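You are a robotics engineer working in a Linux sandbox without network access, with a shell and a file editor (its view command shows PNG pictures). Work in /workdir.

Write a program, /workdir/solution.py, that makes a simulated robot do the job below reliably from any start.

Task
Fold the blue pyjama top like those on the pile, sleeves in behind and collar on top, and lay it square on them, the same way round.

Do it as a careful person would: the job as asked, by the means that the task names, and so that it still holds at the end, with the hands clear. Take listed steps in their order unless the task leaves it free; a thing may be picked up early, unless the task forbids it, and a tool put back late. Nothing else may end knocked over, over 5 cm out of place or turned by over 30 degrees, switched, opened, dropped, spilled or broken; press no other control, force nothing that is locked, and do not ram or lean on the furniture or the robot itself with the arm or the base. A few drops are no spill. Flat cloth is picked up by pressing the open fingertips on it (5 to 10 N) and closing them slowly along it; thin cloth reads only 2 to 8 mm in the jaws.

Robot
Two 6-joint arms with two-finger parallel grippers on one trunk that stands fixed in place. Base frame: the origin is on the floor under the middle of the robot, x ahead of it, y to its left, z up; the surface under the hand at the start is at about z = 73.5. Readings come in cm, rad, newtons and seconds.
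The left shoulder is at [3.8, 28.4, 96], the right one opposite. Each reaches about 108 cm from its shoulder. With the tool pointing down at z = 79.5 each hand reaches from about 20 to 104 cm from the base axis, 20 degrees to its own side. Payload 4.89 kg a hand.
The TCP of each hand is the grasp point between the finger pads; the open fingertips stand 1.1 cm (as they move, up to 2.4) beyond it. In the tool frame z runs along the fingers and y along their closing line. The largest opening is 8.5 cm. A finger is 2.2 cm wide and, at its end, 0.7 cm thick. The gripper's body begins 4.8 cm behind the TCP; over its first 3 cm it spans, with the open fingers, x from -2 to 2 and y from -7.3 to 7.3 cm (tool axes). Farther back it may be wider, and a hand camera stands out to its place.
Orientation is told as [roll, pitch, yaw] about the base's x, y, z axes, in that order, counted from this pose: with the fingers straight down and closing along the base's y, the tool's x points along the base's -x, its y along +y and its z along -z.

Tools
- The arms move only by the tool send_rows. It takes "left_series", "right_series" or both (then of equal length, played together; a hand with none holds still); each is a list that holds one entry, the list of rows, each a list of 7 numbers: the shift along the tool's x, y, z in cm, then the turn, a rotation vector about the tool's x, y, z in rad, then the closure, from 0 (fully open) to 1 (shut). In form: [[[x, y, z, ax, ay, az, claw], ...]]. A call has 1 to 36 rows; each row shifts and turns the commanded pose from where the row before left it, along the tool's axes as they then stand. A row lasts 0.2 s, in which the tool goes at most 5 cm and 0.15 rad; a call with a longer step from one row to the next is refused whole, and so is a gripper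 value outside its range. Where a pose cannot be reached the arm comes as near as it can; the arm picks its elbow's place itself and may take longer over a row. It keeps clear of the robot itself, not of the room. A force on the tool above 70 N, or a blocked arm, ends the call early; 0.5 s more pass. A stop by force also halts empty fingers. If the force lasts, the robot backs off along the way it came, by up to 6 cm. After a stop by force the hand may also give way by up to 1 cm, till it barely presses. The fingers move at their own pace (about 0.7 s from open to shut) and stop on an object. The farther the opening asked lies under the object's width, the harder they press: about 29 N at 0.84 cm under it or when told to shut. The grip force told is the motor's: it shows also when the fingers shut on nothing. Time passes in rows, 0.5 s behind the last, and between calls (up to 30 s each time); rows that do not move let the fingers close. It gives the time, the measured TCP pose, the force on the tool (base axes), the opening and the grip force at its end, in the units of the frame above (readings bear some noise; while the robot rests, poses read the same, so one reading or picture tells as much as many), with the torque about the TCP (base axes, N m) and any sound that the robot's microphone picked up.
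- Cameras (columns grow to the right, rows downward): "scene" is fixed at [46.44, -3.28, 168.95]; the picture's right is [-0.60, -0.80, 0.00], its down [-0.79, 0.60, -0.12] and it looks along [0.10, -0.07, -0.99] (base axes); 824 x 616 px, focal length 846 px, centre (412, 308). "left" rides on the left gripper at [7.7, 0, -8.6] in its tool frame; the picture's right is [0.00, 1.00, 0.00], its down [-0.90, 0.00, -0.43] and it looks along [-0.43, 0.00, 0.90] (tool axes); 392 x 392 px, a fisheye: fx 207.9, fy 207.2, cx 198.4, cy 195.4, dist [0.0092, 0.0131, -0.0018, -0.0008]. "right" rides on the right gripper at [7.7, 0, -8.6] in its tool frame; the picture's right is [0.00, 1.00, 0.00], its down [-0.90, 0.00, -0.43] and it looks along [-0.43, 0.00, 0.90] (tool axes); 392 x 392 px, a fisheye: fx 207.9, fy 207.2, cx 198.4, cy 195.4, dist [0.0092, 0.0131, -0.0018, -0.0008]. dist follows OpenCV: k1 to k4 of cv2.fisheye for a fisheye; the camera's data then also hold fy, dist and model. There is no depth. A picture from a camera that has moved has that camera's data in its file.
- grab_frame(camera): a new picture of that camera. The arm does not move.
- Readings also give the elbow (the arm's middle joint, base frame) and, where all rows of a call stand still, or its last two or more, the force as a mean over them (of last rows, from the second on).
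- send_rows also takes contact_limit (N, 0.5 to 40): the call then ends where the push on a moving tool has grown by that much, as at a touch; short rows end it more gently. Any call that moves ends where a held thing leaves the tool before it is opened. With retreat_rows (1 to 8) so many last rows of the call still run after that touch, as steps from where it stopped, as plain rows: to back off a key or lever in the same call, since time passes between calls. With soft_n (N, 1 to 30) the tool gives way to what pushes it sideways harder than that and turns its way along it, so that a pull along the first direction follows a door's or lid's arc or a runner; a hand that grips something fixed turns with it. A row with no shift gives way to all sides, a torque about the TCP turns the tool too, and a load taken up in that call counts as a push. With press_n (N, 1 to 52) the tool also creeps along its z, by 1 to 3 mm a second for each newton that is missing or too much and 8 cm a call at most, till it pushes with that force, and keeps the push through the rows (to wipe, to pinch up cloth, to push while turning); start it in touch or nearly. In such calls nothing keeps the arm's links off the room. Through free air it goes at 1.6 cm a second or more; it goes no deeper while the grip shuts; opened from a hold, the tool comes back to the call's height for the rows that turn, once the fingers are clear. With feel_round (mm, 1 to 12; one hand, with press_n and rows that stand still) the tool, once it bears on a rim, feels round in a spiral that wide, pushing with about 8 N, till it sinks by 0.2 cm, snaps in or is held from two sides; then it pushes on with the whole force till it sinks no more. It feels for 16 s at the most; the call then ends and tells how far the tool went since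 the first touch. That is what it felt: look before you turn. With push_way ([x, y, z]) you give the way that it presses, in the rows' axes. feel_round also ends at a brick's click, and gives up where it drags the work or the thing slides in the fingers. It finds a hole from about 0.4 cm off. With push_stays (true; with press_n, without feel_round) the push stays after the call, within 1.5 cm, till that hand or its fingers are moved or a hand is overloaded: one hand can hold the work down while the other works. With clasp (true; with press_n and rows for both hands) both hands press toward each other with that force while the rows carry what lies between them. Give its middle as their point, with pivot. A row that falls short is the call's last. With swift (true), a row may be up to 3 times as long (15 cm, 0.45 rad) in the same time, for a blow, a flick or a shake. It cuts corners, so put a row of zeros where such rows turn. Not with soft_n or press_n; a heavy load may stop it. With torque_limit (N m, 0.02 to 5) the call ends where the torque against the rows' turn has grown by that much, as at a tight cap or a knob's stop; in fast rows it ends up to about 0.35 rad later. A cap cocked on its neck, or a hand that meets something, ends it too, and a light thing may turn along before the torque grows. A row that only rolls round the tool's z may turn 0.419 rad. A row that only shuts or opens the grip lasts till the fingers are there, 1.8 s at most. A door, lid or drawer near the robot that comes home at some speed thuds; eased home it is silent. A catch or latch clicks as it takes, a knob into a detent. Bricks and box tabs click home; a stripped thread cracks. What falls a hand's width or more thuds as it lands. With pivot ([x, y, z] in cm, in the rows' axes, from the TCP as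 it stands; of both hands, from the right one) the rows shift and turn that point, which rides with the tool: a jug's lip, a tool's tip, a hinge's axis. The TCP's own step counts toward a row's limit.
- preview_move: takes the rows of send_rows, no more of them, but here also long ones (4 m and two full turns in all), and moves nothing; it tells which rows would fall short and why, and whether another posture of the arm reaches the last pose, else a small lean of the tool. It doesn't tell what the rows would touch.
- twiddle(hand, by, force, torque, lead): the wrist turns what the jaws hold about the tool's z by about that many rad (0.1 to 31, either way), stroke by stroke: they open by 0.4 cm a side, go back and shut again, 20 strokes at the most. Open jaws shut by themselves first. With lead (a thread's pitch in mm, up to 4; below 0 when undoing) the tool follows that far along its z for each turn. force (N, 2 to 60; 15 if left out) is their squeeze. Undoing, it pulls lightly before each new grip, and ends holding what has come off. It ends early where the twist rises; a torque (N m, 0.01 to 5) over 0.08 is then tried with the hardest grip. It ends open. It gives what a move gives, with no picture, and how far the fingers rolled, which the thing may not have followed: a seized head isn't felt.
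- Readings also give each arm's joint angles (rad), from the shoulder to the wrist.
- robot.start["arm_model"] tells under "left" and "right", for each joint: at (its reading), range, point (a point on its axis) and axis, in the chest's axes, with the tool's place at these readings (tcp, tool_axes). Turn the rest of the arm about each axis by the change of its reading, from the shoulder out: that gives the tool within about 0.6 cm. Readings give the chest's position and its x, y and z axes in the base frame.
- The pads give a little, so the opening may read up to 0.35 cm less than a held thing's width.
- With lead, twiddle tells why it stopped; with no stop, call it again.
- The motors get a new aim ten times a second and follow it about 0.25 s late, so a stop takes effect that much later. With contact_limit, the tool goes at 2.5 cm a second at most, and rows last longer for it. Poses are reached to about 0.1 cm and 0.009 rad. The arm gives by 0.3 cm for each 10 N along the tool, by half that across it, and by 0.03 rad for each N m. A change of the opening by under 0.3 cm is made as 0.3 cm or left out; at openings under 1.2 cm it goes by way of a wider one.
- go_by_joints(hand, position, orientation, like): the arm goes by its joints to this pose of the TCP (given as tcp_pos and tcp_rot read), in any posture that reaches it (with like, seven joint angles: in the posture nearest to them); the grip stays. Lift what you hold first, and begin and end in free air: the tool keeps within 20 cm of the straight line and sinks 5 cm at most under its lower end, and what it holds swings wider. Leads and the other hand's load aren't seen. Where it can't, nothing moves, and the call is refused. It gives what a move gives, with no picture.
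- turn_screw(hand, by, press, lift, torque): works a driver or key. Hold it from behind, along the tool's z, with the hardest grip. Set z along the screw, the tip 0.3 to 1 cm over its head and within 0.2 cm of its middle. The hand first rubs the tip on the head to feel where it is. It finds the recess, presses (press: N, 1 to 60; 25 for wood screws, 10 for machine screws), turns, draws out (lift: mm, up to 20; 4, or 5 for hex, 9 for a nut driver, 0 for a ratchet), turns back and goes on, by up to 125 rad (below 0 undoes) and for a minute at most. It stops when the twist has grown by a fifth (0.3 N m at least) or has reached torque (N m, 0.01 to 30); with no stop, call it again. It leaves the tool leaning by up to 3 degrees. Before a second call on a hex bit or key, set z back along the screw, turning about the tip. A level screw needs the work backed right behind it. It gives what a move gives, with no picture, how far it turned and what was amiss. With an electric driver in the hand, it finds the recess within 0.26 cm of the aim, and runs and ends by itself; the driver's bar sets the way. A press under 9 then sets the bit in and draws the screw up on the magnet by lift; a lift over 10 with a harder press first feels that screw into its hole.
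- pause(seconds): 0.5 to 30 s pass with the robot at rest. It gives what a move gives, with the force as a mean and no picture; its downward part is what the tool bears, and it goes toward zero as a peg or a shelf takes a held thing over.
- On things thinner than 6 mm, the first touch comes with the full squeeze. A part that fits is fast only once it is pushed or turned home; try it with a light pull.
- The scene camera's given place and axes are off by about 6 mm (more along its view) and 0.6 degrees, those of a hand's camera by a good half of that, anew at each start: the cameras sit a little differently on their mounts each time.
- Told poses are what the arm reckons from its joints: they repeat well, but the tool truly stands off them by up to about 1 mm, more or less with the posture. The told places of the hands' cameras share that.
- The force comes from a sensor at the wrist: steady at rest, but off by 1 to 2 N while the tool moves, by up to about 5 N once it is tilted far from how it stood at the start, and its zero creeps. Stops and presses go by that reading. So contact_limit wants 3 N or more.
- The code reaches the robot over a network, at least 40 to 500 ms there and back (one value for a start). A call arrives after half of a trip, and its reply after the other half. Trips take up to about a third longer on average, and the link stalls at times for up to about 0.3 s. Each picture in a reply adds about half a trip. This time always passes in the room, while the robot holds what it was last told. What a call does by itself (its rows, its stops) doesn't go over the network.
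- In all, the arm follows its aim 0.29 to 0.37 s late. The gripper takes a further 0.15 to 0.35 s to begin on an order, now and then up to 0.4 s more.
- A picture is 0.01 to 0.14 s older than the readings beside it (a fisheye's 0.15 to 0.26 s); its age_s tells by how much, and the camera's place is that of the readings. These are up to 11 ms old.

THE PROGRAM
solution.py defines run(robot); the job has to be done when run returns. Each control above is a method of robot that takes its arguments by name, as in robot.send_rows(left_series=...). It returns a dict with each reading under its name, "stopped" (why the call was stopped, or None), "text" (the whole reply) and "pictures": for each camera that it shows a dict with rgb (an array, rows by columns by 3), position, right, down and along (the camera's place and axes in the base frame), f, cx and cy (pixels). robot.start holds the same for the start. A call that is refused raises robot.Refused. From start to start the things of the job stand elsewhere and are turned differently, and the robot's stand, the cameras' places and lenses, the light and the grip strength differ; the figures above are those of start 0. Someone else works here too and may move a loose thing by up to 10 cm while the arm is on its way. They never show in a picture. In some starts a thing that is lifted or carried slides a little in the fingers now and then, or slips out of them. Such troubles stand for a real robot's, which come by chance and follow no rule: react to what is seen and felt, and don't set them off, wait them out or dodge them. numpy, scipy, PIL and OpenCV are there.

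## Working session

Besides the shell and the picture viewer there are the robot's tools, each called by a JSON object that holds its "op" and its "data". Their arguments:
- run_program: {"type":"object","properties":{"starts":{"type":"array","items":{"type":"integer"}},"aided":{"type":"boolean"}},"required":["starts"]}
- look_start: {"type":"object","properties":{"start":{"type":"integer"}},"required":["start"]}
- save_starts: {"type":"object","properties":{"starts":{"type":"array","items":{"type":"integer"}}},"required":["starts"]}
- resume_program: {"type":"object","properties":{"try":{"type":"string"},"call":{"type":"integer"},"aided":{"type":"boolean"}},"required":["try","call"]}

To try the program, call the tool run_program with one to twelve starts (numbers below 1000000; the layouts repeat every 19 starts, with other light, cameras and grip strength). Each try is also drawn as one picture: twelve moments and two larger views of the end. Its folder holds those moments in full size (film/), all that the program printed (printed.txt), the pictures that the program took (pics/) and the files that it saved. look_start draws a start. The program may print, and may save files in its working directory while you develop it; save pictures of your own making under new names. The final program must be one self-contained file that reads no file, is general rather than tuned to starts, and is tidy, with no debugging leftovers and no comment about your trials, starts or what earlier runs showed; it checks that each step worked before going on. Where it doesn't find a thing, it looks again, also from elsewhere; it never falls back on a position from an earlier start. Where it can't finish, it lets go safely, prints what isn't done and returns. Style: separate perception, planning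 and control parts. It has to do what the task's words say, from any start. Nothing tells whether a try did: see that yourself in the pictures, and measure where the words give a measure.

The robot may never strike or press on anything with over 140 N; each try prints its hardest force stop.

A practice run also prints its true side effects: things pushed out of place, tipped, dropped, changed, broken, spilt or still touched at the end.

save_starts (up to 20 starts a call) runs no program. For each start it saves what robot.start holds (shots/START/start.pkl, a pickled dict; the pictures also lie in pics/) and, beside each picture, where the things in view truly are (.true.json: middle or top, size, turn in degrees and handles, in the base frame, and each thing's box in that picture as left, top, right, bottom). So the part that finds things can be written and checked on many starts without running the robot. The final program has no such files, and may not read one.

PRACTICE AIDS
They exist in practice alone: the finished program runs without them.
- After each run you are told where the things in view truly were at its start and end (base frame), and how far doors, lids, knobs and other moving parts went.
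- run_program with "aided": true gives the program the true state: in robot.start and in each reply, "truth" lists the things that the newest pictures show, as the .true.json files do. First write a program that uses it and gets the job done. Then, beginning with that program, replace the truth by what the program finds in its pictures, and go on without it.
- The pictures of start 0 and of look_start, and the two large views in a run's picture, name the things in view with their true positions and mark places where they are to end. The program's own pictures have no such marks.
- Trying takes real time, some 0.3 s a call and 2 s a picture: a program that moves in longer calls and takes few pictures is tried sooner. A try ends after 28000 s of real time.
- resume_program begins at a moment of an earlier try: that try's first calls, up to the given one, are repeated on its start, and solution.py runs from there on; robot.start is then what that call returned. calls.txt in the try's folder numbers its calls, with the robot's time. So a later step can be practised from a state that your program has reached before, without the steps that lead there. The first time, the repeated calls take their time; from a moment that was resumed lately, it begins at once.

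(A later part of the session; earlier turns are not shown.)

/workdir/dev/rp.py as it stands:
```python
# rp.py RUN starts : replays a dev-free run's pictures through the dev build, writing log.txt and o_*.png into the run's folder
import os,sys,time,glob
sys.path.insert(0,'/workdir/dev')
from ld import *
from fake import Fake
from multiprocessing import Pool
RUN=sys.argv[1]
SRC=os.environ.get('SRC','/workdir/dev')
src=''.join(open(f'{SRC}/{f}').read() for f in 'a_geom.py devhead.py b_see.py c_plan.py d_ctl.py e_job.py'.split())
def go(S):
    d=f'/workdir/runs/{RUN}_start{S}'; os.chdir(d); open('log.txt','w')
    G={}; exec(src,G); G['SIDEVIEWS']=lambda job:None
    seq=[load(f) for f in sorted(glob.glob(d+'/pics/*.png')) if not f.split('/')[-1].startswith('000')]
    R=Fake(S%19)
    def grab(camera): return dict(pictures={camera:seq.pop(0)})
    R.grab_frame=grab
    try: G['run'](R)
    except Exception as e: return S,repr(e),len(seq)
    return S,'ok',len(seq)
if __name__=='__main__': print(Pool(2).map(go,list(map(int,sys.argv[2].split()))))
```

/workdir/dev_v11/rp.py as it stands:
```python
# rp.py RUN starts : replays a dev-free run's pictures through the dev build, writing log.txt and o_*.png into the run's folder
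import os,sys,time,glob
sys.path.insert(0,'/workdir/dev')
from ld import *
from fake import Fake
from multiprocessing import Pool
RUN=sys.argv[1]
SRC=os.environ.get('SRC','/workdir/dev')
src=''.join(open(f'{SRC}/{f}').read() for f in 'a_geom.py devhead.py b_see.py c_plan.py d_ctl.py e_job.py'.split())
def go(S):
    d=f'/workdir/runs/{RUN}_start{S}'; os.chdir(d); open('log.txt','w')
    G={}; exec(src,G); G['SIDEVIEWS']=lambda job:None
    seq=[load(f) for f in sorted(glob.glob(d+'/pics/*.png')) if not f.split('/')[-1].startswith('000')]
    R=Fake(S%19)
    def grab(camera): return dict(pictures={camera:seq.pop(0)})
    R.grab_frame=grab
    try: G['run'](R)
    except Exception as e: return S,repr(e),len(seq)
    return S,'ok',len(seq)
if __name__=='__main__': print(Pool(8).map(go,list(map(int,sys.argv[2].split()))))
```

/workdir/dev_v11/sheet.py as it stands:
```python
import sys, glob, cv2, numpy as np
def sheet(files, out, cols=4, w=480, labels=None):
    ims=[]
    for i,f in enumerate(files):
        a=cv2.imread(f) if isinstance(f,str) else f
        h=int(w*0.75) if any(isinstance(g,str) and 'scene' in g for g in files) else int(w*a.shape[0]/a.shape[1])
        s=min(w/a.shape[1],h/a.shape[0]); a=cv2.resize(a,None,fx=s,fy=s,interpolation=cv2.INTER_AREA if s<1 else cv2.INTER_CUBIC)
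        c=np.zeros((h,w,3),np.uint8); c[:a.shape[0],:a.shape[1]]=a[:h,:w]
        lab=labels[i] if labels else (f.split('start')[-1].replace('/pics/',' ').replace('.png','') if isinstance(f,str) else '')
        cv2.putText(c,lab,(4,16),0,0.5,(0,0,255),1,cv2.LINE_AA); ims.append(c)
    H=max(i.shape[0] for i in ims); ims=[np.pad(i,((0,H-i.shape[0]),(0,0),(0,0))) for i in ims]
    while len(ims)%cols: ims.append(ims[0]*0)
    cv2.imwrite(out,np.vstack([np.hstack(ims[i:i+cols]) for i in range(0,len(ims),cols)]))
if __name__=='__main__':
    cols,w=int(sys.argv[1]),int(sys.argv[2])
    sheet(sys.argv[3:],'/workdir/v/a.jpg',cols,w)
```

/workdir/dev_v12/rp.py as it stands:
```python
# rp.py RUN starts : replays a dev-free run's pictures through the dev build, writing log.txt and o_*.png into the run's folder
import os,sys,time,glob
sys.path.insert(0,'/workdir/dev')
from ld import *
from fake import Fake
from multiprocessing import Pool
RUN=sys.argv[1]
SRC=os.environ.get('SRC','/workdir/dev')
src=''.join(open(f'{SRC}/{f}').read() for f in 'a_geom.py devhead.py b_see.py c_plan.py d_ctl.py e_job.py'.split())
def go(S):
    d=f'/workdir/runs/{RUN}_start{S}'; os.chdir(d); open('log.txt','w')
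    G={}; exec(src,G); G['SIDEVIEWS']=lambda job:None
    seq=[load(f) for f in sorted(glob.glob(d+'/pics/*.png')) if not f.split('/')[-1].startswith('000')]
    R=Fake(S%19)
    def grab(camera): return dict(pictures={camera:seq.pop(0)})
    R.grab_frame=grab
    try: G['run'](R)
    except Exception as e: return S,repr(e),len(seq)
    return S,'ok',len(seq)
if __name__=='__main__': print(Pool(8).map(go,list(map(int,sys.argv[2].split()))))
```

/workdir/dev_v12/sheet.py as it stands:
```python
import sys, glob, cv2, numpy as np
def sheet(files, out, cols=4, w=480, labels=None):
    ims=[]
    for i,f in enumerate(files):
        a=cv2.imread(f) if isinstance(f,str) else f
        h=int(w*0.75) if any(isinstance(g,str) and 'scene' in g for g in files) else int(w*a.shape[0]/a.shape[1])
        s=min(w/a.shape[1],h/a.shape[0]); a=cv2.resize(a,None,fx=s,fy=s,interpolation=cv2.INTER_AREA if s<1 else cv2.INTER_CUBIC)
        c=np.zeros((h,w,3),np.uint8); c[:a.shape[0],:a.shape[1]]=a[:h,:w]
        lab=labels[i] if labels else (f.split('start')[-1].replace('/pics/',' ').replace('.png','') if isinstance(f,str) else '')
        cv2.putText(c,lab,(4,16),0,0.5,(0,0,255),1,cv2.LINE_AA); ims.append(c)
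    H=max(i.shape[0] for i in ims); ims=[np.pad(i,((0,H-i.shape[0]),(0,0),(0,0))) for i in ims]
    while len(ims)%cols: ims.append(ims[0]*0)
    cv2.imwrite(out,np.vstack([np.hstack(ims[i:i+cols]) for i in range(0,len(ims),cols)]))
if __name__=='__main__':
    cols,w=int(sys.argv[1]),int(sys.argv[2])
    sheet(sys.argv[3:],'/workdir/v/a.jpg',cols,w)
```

View /workdir/v/a.jpg

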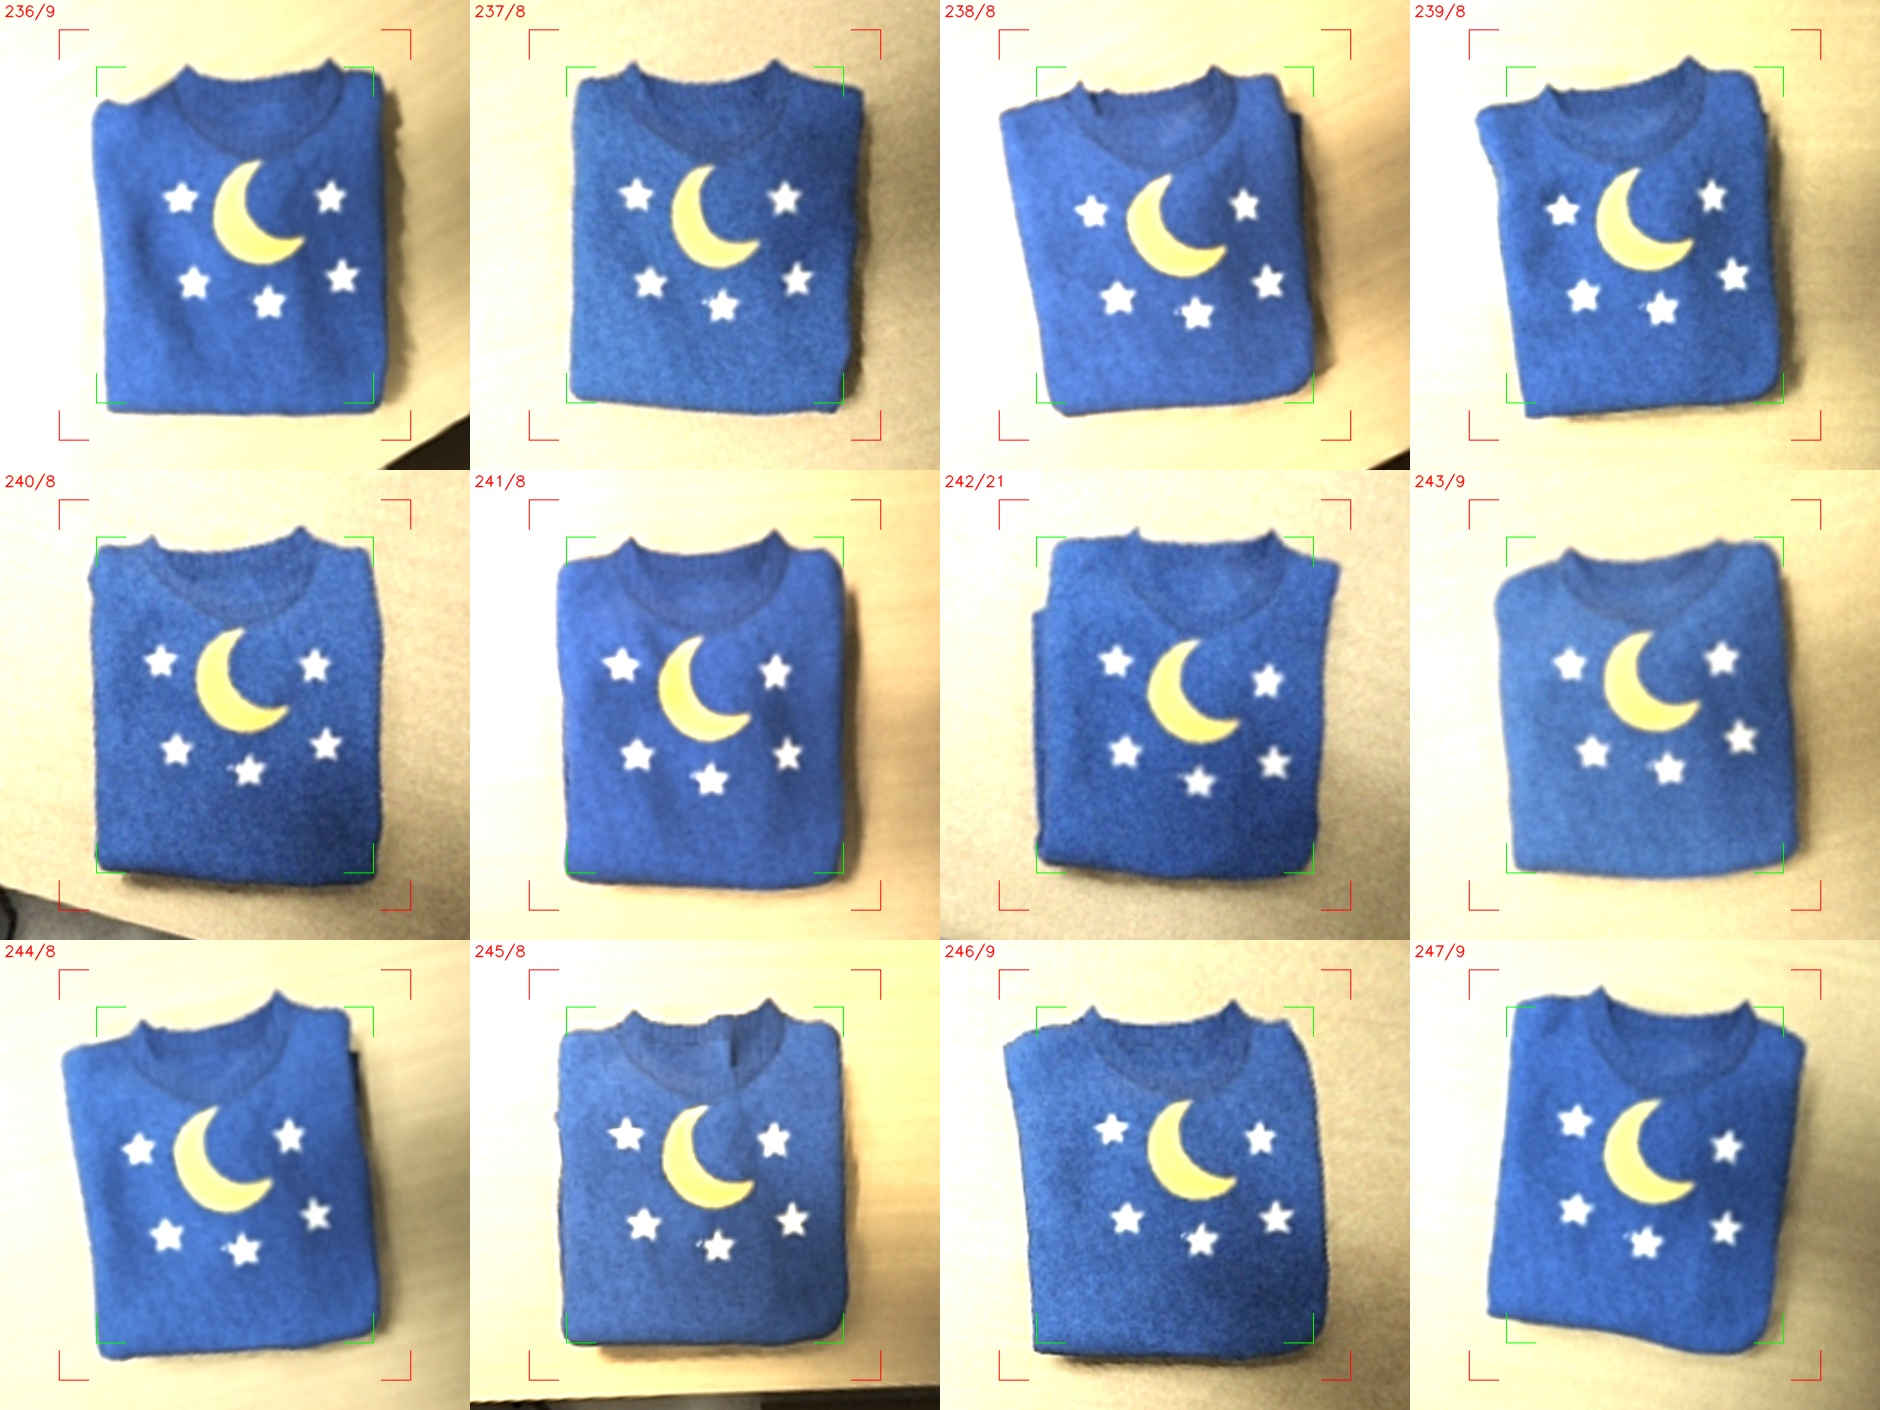

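```bash
cd /workdir; for s in 236 237 238 239 240 241 242 243 244 245 246 247; do echo "== $s: $(cat runs/035_start$s/printed.txt | tr '\n' ' ')"; grep -h "^PACKET\|^STACK\|^NUDGE\|^CRAMP" runs/035_start$s/log.txt | cut -c1-200; done; cat dev/st.py | head -30; cat dev/tub.py | head -20
```

```text
== 236: 
CRAMP 2.3 [ 77.36 -24.93]
PACKET [ 59.82 -23.59] 3.04 L 23.8 w 18.9 marks [11.38 -0.48] []
STACK union [-12.12 -10.32] [11.7   9.88] ('miss 1.2', array([-0.19, -1.16]), 'turn -0.4') over 0.9
== 237: 
PACKET [ 54.8  -24.05] -3.08 L 24.0 w 17.9 marks [11.14  0.07] []
STACK union [-12.16 -10.8 ] [11.74  9.22] ('miss 1.7', array([-0.  , -0.88]), 'turn -3.6') over 1.5
== 238: 
PACKET [ 48.46 -22.55] 2.90 L 22.7 w 18.6 marks [10.09 -0.21] []
STACK union [-12.21  -9.37] [11.19 11.96] ('miss 1.1', array([-0.39, -0.02]), 'turn 4.4') over 2.6
== 239: 
PACKET [ 59.59 -23.1 ] 3.02 L 23.8 w 18.4 marks [10.79  0.31] []
STACK union [-12.41  -9.22] [11.75 11.42] ('miss 0.8', array([-0.24, -0.49]), 'turn 1.5') over 2.1
== 240: 
PACKET [ 64.99 -10.35] 3.07 L 24.3 w 19.2 marks [11.13  0.32] []
STACK union [-12.1 -10. ] [12.18 10.03] ('miss 1.8', array([ 0.54, -0.92]), 'turn -4.0') over 0.8
== 241: 
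PACKET [ 53.33 -21.58] -3.11 L 24.2 w 18.2 marks [11.55  0.64] []
STACK union [-12.48  -9.55] [11.7  10.11] ('miss 0.8', array([-0.47, -0.65]), 'turn -0.9') over 1.2
== 242: Starting over: the top does not lie smooth on the pile. 
PACKET [ 51.8  -19.02] -3.14 L 24.2 w 19.2 marks [11.05  0.29] []
STACK union [-12.57  -9.72] [11.81 12.17] ('miss 1.0', array([-0.36, -0.23]), 'turn 3.8') over 2.7
NUDGE [(2.2, array([1.6, 7.6]), array([0.06, 0.28])), (2.3, array([ 1.6, -7.6]), array([ 0.03, -0.2 ])), (2.8, array([18.68,  7.6 ]), array([ 1.33, -0.88])), (0.6, array([18.68, -7.6 ]), array([-0.66,
STACK union [-12.16 -10.52] [11.6  11.35] None over 1.9
PACKET [ 51.71 -18.52] -3.11 L 23.6 w 18.4 marks [10.56  0.38] []
STACK union [-11.74 -11.1 ] [11.82  9.59] ('miss 2.9', array([ 0.04, -1.86]), 'turn -5.1') over 1.6
== 243: 
CRAMP 0.6 [ 80.53 -17.95]
PACKET [ 64.71 -16.51] 3.07 L 22.7 w 18.5 marks [11.1 -0.1] []
STACK union [-11.74 -10.15] [11.03 10.26] ('miss 0.7', array([-0.15, -0.5 ]), 'turn 1.2') over 1.0
== 244: 
PACKET [ 54.81 -24.34] -3.06 L 23.9 w 19.1 marks [11.13  0.53] []
STACK union [-12.4   -9.87] [12.24 11.58] ('miss 1.4', array([-0.34,  0.01]), 'turn 5.7') over 2.2
== 245: 
PACKET [ 64.96 -13.12] 3.13 L 23.6 w 18.5 marks [10.81  0.18] []
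STACK union [-11.61  -9.7 ] [11.83 10.23] ('miss 0.5', array([ 0.06, -0.43]), 'turn -0.4') over 0.9
== 246: 
CRAMP 1.3 [ 80.62 -26.55]
PACKET [ 63.84 -22.56] -3.09 L 23.9 w 19.0 marks [11.78 -1.1 ] []
STACK union [-12.03 -10.6 ] [12.08 11.71] ('miss 0.7', array([-0.04, -0.25]), 'turn 1.9') over 2.3
== 247: 
CRAMP 1.7 [ 83.13 -10.35]
PACKET [ 64.62 -10.07] -3.13 L 23.8 w 18.8 marks [10.87  0.31] []
STACK union [-12.1   -9.57] [11.54 10.62] ('miss 0.6', array([-0.48, -0.31]), 'turn 0.5') over 1.3
# placement errors of all runs against features of the tow
import sys,cv2,numpy as np,os,pickle,re,glob
G={}; exec(open('/workdir/solution.py').read(),G); globals().update({k:G[k] for k in 'Frame Camera direction TopView Garment heading wrap extents'.split()})
src=open('w2.py').read(); exec(src[src.index('TR='):src.index('G={}')])
num=lambda l:[float(x) for x in re.findall(r'-?\d+\.?\d*(?:e-?\d+)?',l)]
def go(d):
    s=int(d.split('start')[-1]); v=0; got=[]; pk=None; n=0
    for l in open(d+'/log.txt'):
        if l.startswith('VIEW'): v=int(l.split()[1])
        if l.startswith('MOUNT'): m=np.array(num(l)[1:8])/[1,1,1,57,57,57,100]
        if l.startswith('PACKET') and not got: pk=num(l); pv=v
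        if l.startswith('TOW') and not got: tw=num(l)
        if l.startswith('INJECT'): n+=1
        if l.startswith('STACK'): got.append((v,l))
    if not got or n or 'miss' not in got[0][1]: return None
    t=TR[s%19]; F=Frame(t[:2],direction(np.radians(t[2]+90)))
    def shape(v,z,c): return min(TopView(Camera(pickle.load(open(d+f'/cam_{v}.pkl','rb')),m),z).shapes(),key=lambda q:np.linalg.norm(q.centre-c))
    a=shape(got[0][0],78.7,F.origin); b=shape(pv,75.0,np.array(pk[:2])-(11,0)); B=Frame(pk[:2],direction(pk[2]))
    def pr(q,f):
        p=f.of(q.mark_places())
        if len(p)!=6: return None
        st=p[1:][np.argsort(p[1:,1])]; lo=st[np.argsort(st[:,0])]; up=sorted(lo[3:],key=lambda x:x[1]); mid=sorted(lo[1:3],key=lambda x:x[1])
        w=(up[1]-up[0])+(mid[1]-mid[0]); return np.degrees(np.arctan2(-w[0],w[1])),p[1:].mean(0)
    A,P=pr(a,F),pr(b,B)
    if not A or not P: return None
    e=extents(F.of(a.points),[-9,7],0); cols=extents(F.of(a.points),[-6,6],1); e0=extents(B.of(b.points),[2.5,18.5],0)
    return [s%19,int(d.split('/')[-1][:3]),s,P[0],P[1][1],A[0],A[1][1],e[0,0],e[0,1],e[1,0],e[1,1],cols[0,0],cols[1,0],tw[0],tw[4],tw[5],tw[-2],tw[-1],pk[3],pk[4],e0[1].mean()-e0[0].mean()]
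if __name__=='__main__':
    from multiprocessing import Pool
    R=np.array(sorted(filter(None,Pool(8).map(go,sorted(glob.glob('/workdir/runs/02[4-9]_start*')+glob.glob('/workdir/runs/03*_start*'))))))
# tub.py RUN "starts": first film frame against the last one, to see whether the tub has moved
import sys,glob,cv2,numpy as np
from sheet import sheet
ims,labs=[],[]
for s in sys.argv[2].split():
    fs=sorted(glob.glob(f'/workdir/runs/{sys.argv[1]}_start{s}/film/*.png'))
    a,b=cv2.imread(fs[0],0),cv2.imread(fs[-1],0)
    ims.append(np.dstack([b,b,a])); labs.append(s)
sheet(ims,'/workdir/v/a.jpg',4,400,labs)
```

```bash
cd /workdir/dev; python3 w2.py 035 "242"; cp ../v/a.jpg ../v/b.jpg; python3 tub.py 035 "236 237 238 239 240 241 242 243 244 245 246 247"; python3 - <<'EOF'
import cv2,numpy as np
from sheet import sheet
d='/workdir/runs/035_start242/'
import glob
ims=[cv2.imread(d+f'o_{i}.png') for i in range(7,15)]
sheet(ims,'/workdir/v/c.jpg',4,380,[str(i) for i in range(7,15)])
EOF
```

```text
(no output)
```

View /workdir/v/a.jpg

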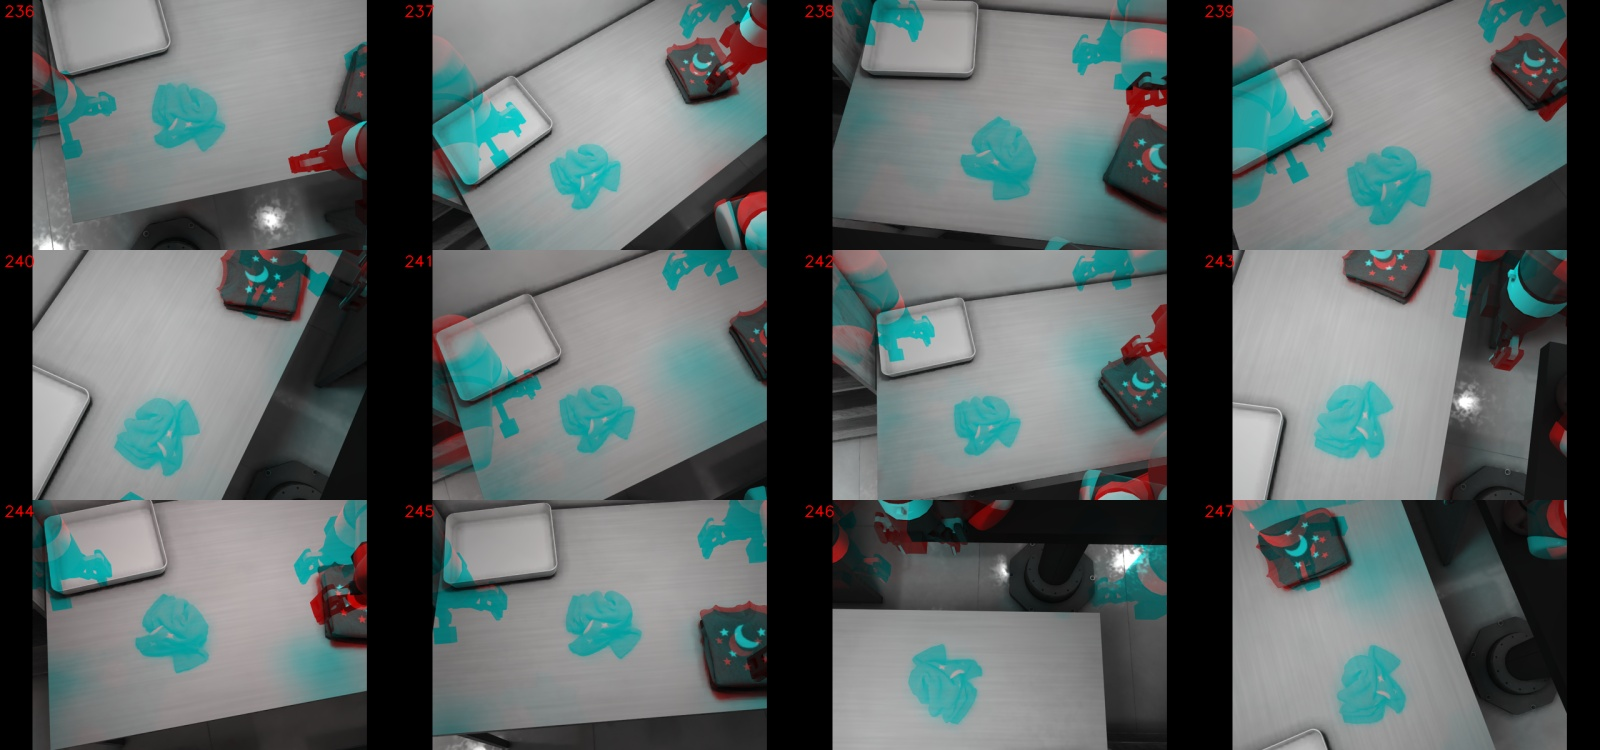

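View /workdir/v/c.jpg

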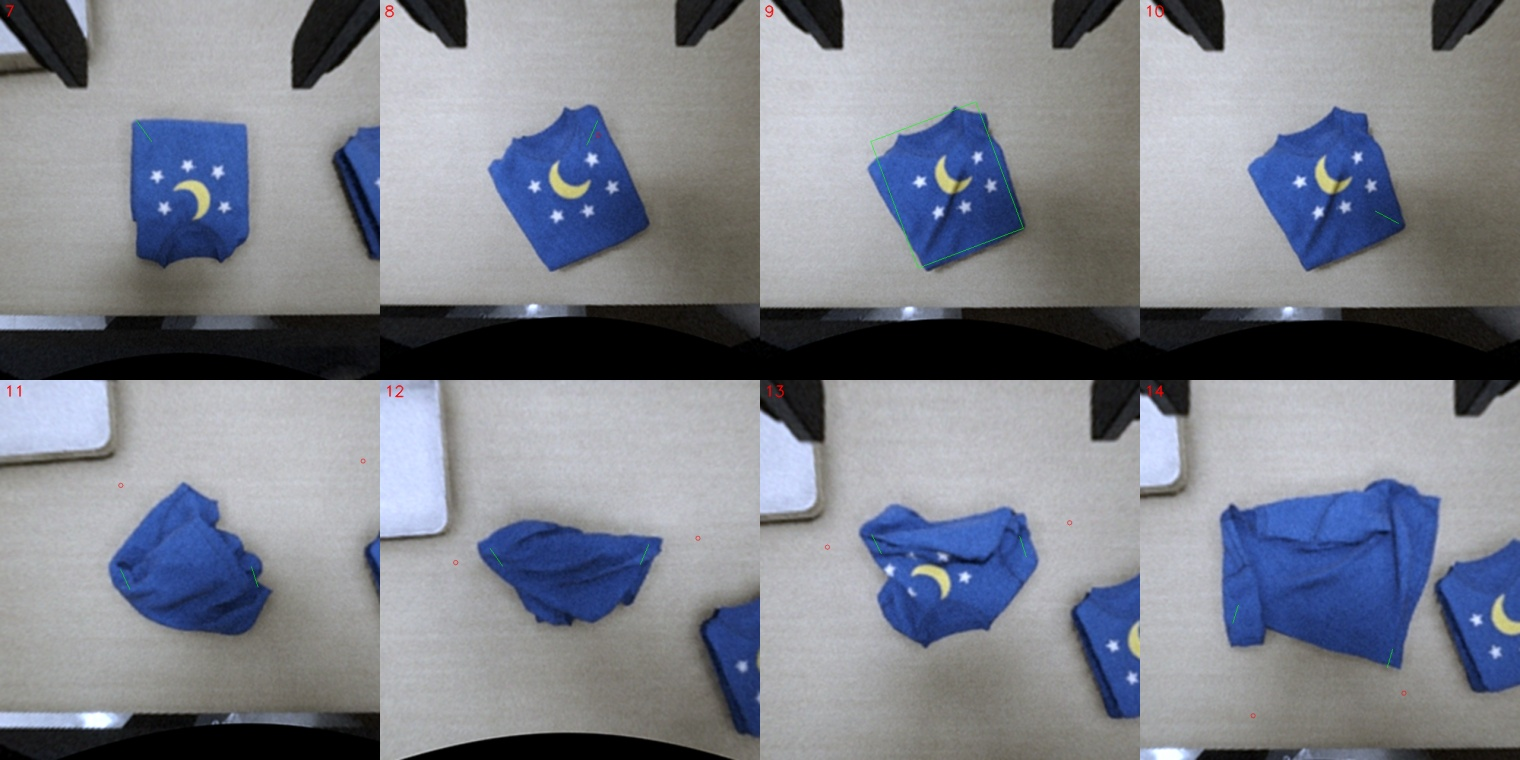

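```bash
cd /workdir; cmp solution.py sol_035.py && echo same
```

```text
same
```

{"op": "run_program", "data": {"starts": [248,249,250,270,252,253,254], "aided": false}}

```text
start 248: the program ran to its end; ended at 257 s after 115 calls; force stops 0; side effects: none; picture: runs/036_start248/film.png
truly, at the start (base frame, cm): blue pyjama top middle [52.8, -21.9, 77.0], its own corners (two of the hem, then the upper outer ends) [[54.0, -26.3, 73.8], [54.1, -22.2, 73.6], [59.3, -16.3, 73.6], [42.9, -25.3, 73.6]], the middle of its top edge [50.6, -16.8, 74.2], 21% lying open; folded pyjama top middle [45.9, -68.9, 76.6], turned -99.0 degrees; folded pyjama top middle [45.7, -69.1, 74.5], turned -101.0 degrees; laundry tub middle [83.7, 4.0, 75.7], turned -86.0 degrees; grey paperback book middle [83.0, 37.0, 105.5], turned -84.0 degrees; front half of the grey paperback book middle [83.0, 37.0, 106.4], turned to -0.0 degrees (shut 0.0, open 180.0); cover of the grey paperback book middle [83.0, 37.0, 106.9], turned to -0.0 degrees (shut 0.0, open 180.0)
truly, at the end (base frame, cm): blue pyjama top middle [45.0, -69.3, 78.9], its own corners (two of the hem, then the upper outer ends) [[52.8, -67.2, 78.5], [51.1, -72.3, 78.4], [47.2, -69.8, 78.1], [49.3, -73.5, 80.0]], the middle of its top edge [57.0, -71.9, 77.8], 30% lying open
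truly, parts that move: front half of the grey paperback book turns from 0 (shut) to 180 (open) degrees: -0 at the start, -0 to -0 on the way, -0 at the end; cover of the grey paperback book turns from 0 (shut) to 180 (open) degrees: -0 at the start, -0 to -0 on the way, -0 at the end

start 249: the program ran to its end; ended at 261 s after 116 calls; force stops 0; side effects: none; picture: runs/036_start249/film.png
truly, at the start (base frame, cm): blue pyjama top middle [49.9, -2.9, 77.0], its own corners (two of the hem, then the upper outer ends) [[51.0, -7.4, 73.8], [51.2, -3.2, 73.6], [56.5, 2.6, 73.6], [40.0, -6.2, 73.6]], the middle of its top edge [47.8, 2.2, 74.1], 21% lying open; cover of the grey paperback book middle [83.0, 47.0, 106.9], turned to -0.0 degrees (shut 0.0, open 180.0); front half of the grey paperback book middle [83.0, 47.0, 106.4], turned to -0.0 degrees (shut 0.0, open 180.0); grey paperback book middle [83.0, 47.0, 105.5], turned -84.0 degrees; folded pyjama top middle [49.4, -60.1, 76.6], turned -67.0 degrees; folded pyjama top middle [49.1, -59.9, 74.5], turned -69.0 degrees; laundry tub middle [83.7, 14.0, 75.7], turned -86.0 degrees
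truly, at the end (base frame, cm): blue pyjama top middle [48.7, -60.4, 79.0], its own corners (two of the hem, then the upper outer ends) [[54.4, -54.4, 78.5], [56.4, -59.4, 78.5], [49.3, -57.3, 78.2], [55.0, -61.8, 79.0]], the middle of its top edge [59.6, -56.5, 77.8], 29% lying open; folded pyjama top middle [49.4, -60.1, 76.6], turned -67.0 degrees; folded pyjama top middle [49.1, -59.9, 74.5], turned -69.0 degrees
truly, parts that move: cover of the grey paperback book turns from 0 (shut) to 180 (open) degrees: -0 at the start, -0 to -0 on the way, -0 at the end; front half of the grey paperback book turns from 0 (shut) to 180 (open) degrees: -0 at the start, -0 to -0 on the way, -0 at the end

start 250: the program ran to its end; ended at 299 s after 125 calls; force stops 0; side effects: none; picture: runs/036_start250/film.png
truly, at the start (base frame, cm): blue pyjama top middle [51.9, -14.5, 77.0], its own corners (two of the hem, then the upper outer ends) [[54.2, -18.4, 73.8], [53.2, -14.4, 73.6], [56.6, -7.3, 73.6], [43.3, -20.4, 73.6]], the middle of its top edge [48.4, -10.2, 74.1], 21% lying open; folded pyjama top middle [50.8, -60.9, 76.6], turned -88.0 degrees; folded pyjama top middle [50.7, -60.6, 74.5], turned -91.0 degrees
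truly, at the end (base frame, cm): blue pyjama top middle [49.7, -60.8, 78.9], its own corners (two of the hem, then the upper outer ends) [[57.5, -57.9, 78.6], [56.4, -61.6, 78.9], [49.7, -63.5, 79.4], [54.3, -64.3, 80.1]], the middle of its top edge [61.5, -60.7, 77.8], 29% lying open; folded pyjama top middle [50.8, -61.0, 76.6], turned -88.0 degrees

start 270: the program ran to its end; ended at 325 s after 129 calls; force stops 0; side effects: none; picture: runs/036_start270/film.png
truly, at the start (base frame, cm): blue pyjama top middle [45.9, -20.6, 77.0], its own corners (two of the hem, then the upper outer ends) [[47.4, -25.0, 73.8], [47.2, -20.9, 73.6], [52.1, -14.7, 73.6], [36.2, -24.5, 73.6]], the middle of its top edge [43.5, -15.7, 74.2], 21% lying open; laundry tub middle [78.7, -1.0, 75.7], turned -86.0 degrees; folded pyjama top middle [46.7, -79.8, 76.6], turned -60.0 degrees; folded pyjama top middle [46.3, -79.9, 74.5], turned -62.0 degrees; cover of the grey paperback book middle [78.0, 32.0, 106.9], turned to -0.0 degrees (shut 0.0, open 180.0); front half of the grey paperback book middle [78.0, 32.0, 106.4], turned to -0.0 degrees (shut 0.0, open 180.0); grey paperback book middle [78.0, 32.0, 105.5], turned -84.0 degrees
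truly, at the end (base frame, cm): blue pyjama top middle [46.9, -80.9, 78.8], its own corners (two of the hem, then the upper outer ends) [[52.3, -74.2, 78.6], [53.4, -80.3, 78.5], [50.6, -76.4, 78.6], [52.5, -82.3, 79.0]], the middle of its top edge [57.8, -75.9, 77.6], 31% lying open; cover of the grey paperback book middle [78.0, 32.0, 106.9], turned to -0.0 degrees (shut 0.0, open 180.0); front half of the grey paperback book middle [78.0, 32.0, 106.4], turned to -0.0 degrees (shut 0.0, open 180.0); grey paperback book middle [78.0, 32.0, 105.5], turned -84.0 degrees
truly, parts that move: cover of the grey paperback book turns from 0 (shut) to 180 (open) degrees: -0 at the start, -0 to -0 on the way, -0 at the end; front half of the grey paperback book turns from 0 (shut) to 180 (open) degrees: -0 at the start, -0 to -0 on the way, -0 at the end

start 252: the program ran to its end; ended at 266 s after 110 calls; force stops 0; side effects: none; picture: runs/036_start252/film.png
truly, at the start (base frame, cm): blue pyjama top middle [54.9, -13.7, 77.0], its own corners (two of the hem, then the upper outer ends) [[53.8, -18.2, 73.8], [55.9, -14.6, 73.6], [63.3, -11.9, 73.6], [44.6, -11.9, 73.6]], the middle of its top edge [55.4, -8.2, 74.2], 21% lying open; folded pyjama top middle [53.1, -62.0, 76.6], turned -87.0 degrees; folded pyjama top middle [53.0, -61.6, 74.5], turned -90.0 degrees
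truly, at the end (base frame, cm): blue pyjama top middle [52.2, -61.6, 78.8], its own corners (two of the hem, then the upper outer ends) [[59.6, -57.9, 78.5], [59.0, -62.8, 78.6], [54.4, -61.6, 78.2], [56.9, -65.4, 79.5]], the middle of its top edge [64.1, -60.7, 77.8], 30% lying open

start 253: the program ran to its end; ended at 274 s after 116 calls; force stops 0; side effects: none; picture: runs/036_start253/film.png
truly, at the start (base frame, cm): blue pyjama top middle [39.0, -4.5, 77.0], its own corners (two of the hem, then the upper outer ends) [[39.7, -9.1, 73.8], [40.2, -5.0, 73.6], [46.0, 0.3, 73.6], [28.8, -6.9, 73.6]], the middle of its top edge [37.3, 0.7, 74.2], 21% lying open; laundry tub middle [73.7, 14.0, 75.7], turned -86.0 degrees; grey paperback book middle [73.0, 47.0, 105.5], turned -84.0 degrees; front half of the grey paperback book middle [73.0, 47.0, 106.4], turned to -0.0 degrees (shut 0.0, open 180.0); cover of the grey paperback book middle [73.0, 47.0, 106.9], turned to -0.0 degrees (shut 0.0, open 180.0)
truly, at the end (base frame, cm): blue pyjama top middle [38.8, -67.1, 78.9], its own corners (two of the hem, then the upper outer ends) [[45.7, -63.9, 78.6], [44.7, -68.6, 78.6], [41.4, -67.3, 78.5], [43.6, -70.7, 80.0]], the middle of its top edge [51.1, -66.8, 77.8], 29% lying open; cover of the grey paperback book middle [73.0, 47.0, 106.9], turned to -0.0 degrees (shut 0.0, open 180.0); front half of the grey paperback book middle [73.0, 47.0, 106.4], turned to -0.0 degrees (shut 0.0, open 180.0); grey paperback book middle [73.0, 47.0, 105.5], turned -84.0 degrees
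truly, parts that move: front half of the grey paperback book turns from 0 (shut) to 180 (open) degrees: -0 at the start, -0 to -0 on the way, -0 at the end; cover of the grey paperback book turns from 0 (shut) to 180 (open) degrees: -0 at the start, -0 to -0 on the way, -0 at the end

start 254: the program ran to its end; ended at 270 s after 123 calls; force stops 0; side effects: none; picture: runs/036_start254/film.png
truly, at the start (base frame, cm): blue pyjama top middle [56.4, -27.3, 77.0], its own corners (two of the hem, then the upper outer ends) [[56.7, -31.9, 73.8], [57.6, -27.8, 73.6], [63.7, -22.9, 73.6], [46.0, -28.9, 73.6]], the middle of its top edge [55.1, -21.9, 74.1], 21% lying open; folded pyjama top middle [53.9, -78.8, 76.6], turned -84.0 degrees; folded pyjama top middle [53.9, -78.1, 74.5], turned -87.0 degrees; cover of the grey paperback book middle [83.0, 27.0, 106.9], turned to -0.0 degrees (shut 0.0, open 180.0); front half of the grey paperback book middle [83.0, 27.0, 106.4], turned to -0.0 degrees (shut 0.0, open 180.0); grey paperback book middle [83.0, 27.0, 105.5], turned -84.0 degrees; laundry tub middle [83.7, -6.0, 75.7], turned -86.0 degrees
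truly, at the end (base frame, cm): blue pyjama top middle [52.2, -78.5, 78.9], its own corners (two of the hem, then the upper outer ends) [[57.3, -74.8, 78.9], [59.6, -80.4, 78.4], [53.2, -80.6, 78.2], [57.2, -80.8, 79.4]], the middle of its top edge [63.9, -76.2, 77.8], 30% lying open
truly, parts that move: cover of the grey paperback book turns from 0 (shut) to 180 (open) degrees: -0 at the start, -0 to -0 on the way, -0 at the end; front half of the grey paperback book turns from 0 (shut) to 180 (open) degrees: -0 at the start, -0 to -0 on the way, -0 at the end
```

```bash
cd /workdir/dev; S="248 249 250 270 252 253 254"; python3 rp.py 036 "$S"; python3 tub.py 036 "$S"; cp ../v/a.jpg ../v/b.jpg; python3 w2.py 036 "$S" last; cd ..; for s in $S; do echo "== $s: $(cat runs/036_start$s/printed.txt | tr '\n' ' ')"; grep -h "^PACKET\|^STACK\|^NUDGE\|^CRAMP" runs/036_start$s/log.txt | cut -c1-200; done
```

```text
[(248, 'ok', 0), (249, 'ok', 0), (250, 'ok', 0), (270, 'ok', 0), (252, 'ok', 0), (253, 'ok', 0), (254, 'ok', 0)]
== 248: 
PACKET [ 54.81 -28.88] 3.00 L 23.9 w 18.9 marks [10.92  0.3 ] []
STACK union [-11.85 -10.78] [12.04  9.22] ('miss 2.1', array([ 0.49, -1.34]), 'turn -3.6') over 1.4
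== 249: 
PACKET [ 53.9  -21.22] 3.12 L 22.6 w 18.0 marks [10.32  0.41] []
STACK union [-11.17  -9.98] [11.7   9.63] ('miss 1.4', array([ 0.01, -1.08]), 'turn -1.6') over 0.6
== 250: 
CRAMP 1.7 [ 71.9  -17.89]
PACKET [ 55.18 -16.9 ] 3.14 L 23.4 w 17.8 marks [10.65  0.17] []
STACK union [-11.63  -9.35] [11.58  9.76] ('miss 0.6', array([-0.04, -0.57]), 'turn -0.4') over 0.5
== 270: 
CRAMP 2.9 [ 67.68 -19.05]
PACKET [ 51.28 -19.23] 3.12 L 23.4 w 18.5 marks [10.87  1.07] []
STACK union [-11.76 -11.51] [12.31  8.95] ('miss 4.1', array([ 0.58, -2.29]), 'turn -8.6') over 2.1
== 252: 
PACKET [ 58.75 -21.04] 3.06 L 23.6 w 18.3 marks [11.04  0.66] []
STACK union [-11.66  -9.09] [12.2  10.26] ('miss 0.4', array([ 0.04, -0.35]), 'turn 0.1') over 1.0
== 253: 
PACKET [ 52.88 -21.28] 3.10 L 23.9 w 18.2 marks [10.91  0.4 ] []
STACK union [-11.79 -10.  ] [11.99  9.5 ] ('miss 1.6', array([ 0.28, -1.07]), 'turn -2.6') over 0.7
== 254: 
CRAMP 2.4 [ 71.75 -16.22]
PACKET [ 53.6  -15.84] 3.10 L 23.6 w 19.0 marks [10.93  0.47] []
STACK union [-12.46  -9.86] [11.77 10.91] ('miss 0.9', array([-0.5 , -0.39]), 'turn 2.4') over 1.5
```

View /workdir/v/a.jpg

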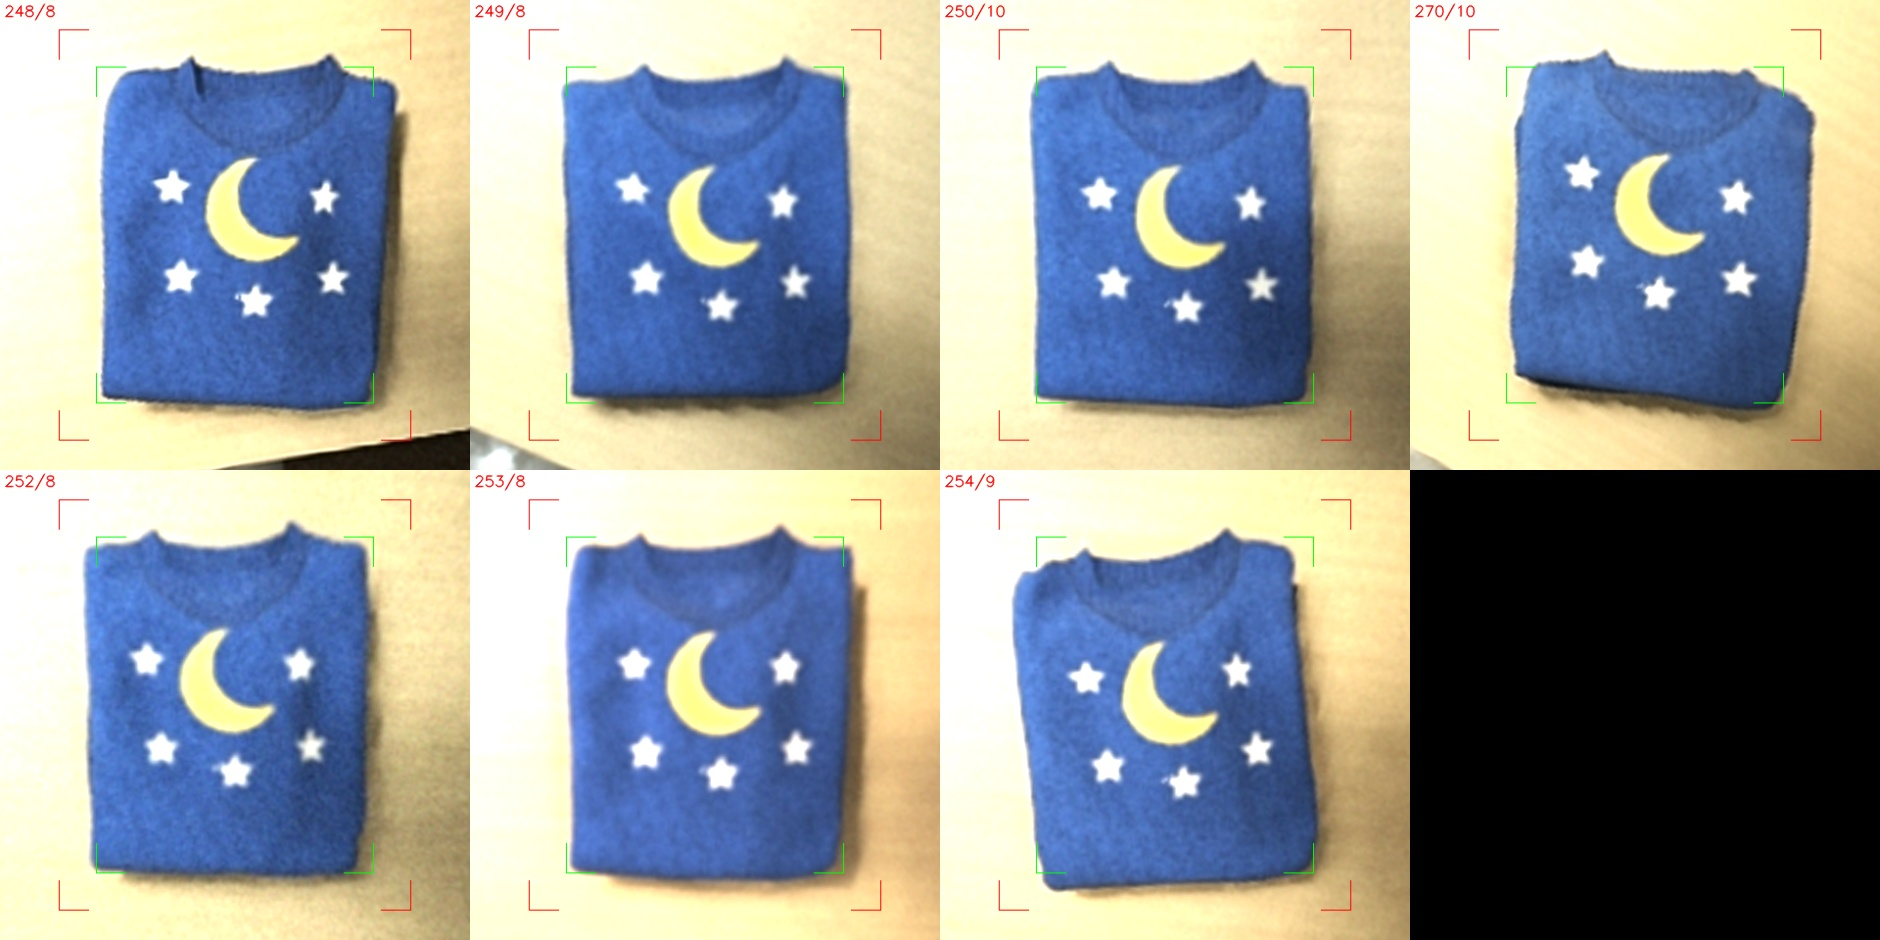

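View /workdir/v/b.jpg

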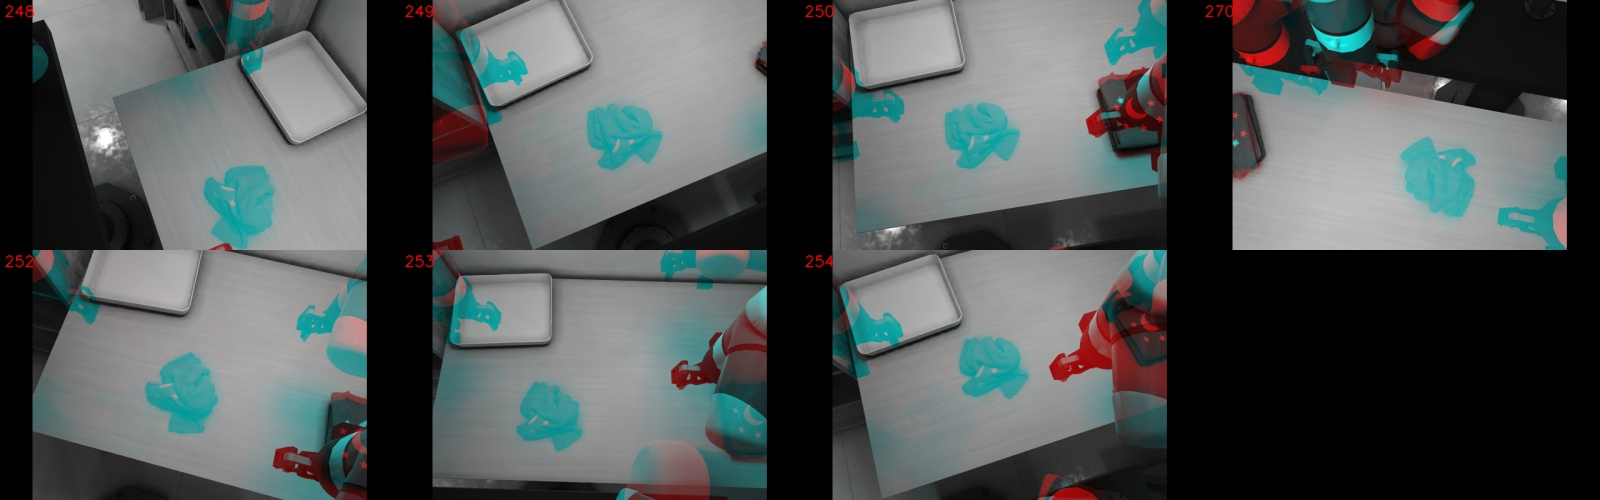

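```bash
cd /workdir; cmp solution.py sol_035.py && cmp solution.py runs/036_start254/solution.py && echo "final = tested"; grep -n -i "DEV\b\|truth\|pickle\|open(\|trial\|start [0-9]" solution.py; python3 -m py_compile solution.py && echo compiles; for d in runs/035_start* runs/036_start*; do echo "${d#*start}: $(grep -o "^FLAT\|^PEEL\|^DENT\|^SIDE\|^CRAMP\|^STRIP\|^PACKET\|^STACK\|^NUDGE" $d/log.txt | uniq -c | awk '{printf "%s%s ",$2,($1>1?"x"$1:"")}')"; done
```

```text
final = tested
compiles
236: FLATx2 PEEL FLAT DENT SIDEx2 CRAMP STRIP PACKET STACK 
237: FLATx2 PEEL FLAT DENT SIDEx2 STRIP PACKET STACK 
238: FLATx2 PEEL FLAT DENT SIDEx2 STRIP PACKET STACK 
239: FLATx2 PEEL FLAT DENT SIDEx2 STRIP PACKET STACK 
240: FLATx2 PEEL FLAT DENT SIDEx2 STRIP PACKET STACK 
241: FLATx2 PEEL FLAT DENT SIDEx2 STRIP PACKET STACK 
242: FLATx2 PEEL FLAT DENT SIDEx2 STRIP PACKET STACK NUDGE STACK FLATx3 PEEL FLAT DENT SIDEx2 STRIP PACKET STACK 
243: FLATx2 PEEL FLAT DENT SIDEx2 CRAMP STRIP PACKET STACK 
244: FLATx2 PEEL FLAT DENT SIDEx2 STRIP PACKET STACK 
245: FLATx2 PEEL FLAT DENT SIDEx2 STRIP PACKET STACK 
246: FLATx2 PEEL FLAT DENT SIDEx2 CRAMP STRIP PACKET STACK 
247: FLATx2 PEEL FLAT DENT SIDEx2 CRAMP STRIP PACKET STACK 
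248: FLATx2 PEEL FLAT DENT SIDEx2 STRIP PACKET STACK 
249: FLATx2 PEEL FLAT DENT SIDEx2 STRIP PACKET STACK 
250: FLATx2 PEEL FLAT DENTx2 SIDEx2 CRAMP STRIP PACKET STACK 
252: FLATx2 PEEL FLAT DENT SIDEx2 STRIP PACKET STACK 
253: FLATx2 PEEL FLAT DENT SIDEx2 STRIP PACKET STACK 
254: FLATx2 PEEL FLAT DENT SIDEx2 CRAMP STRIP PACKET STACK 
270: FLATx2 PEEL FLAT DENTx2 SIDEx2 CRAMP STRIP PACKET STACK 
```

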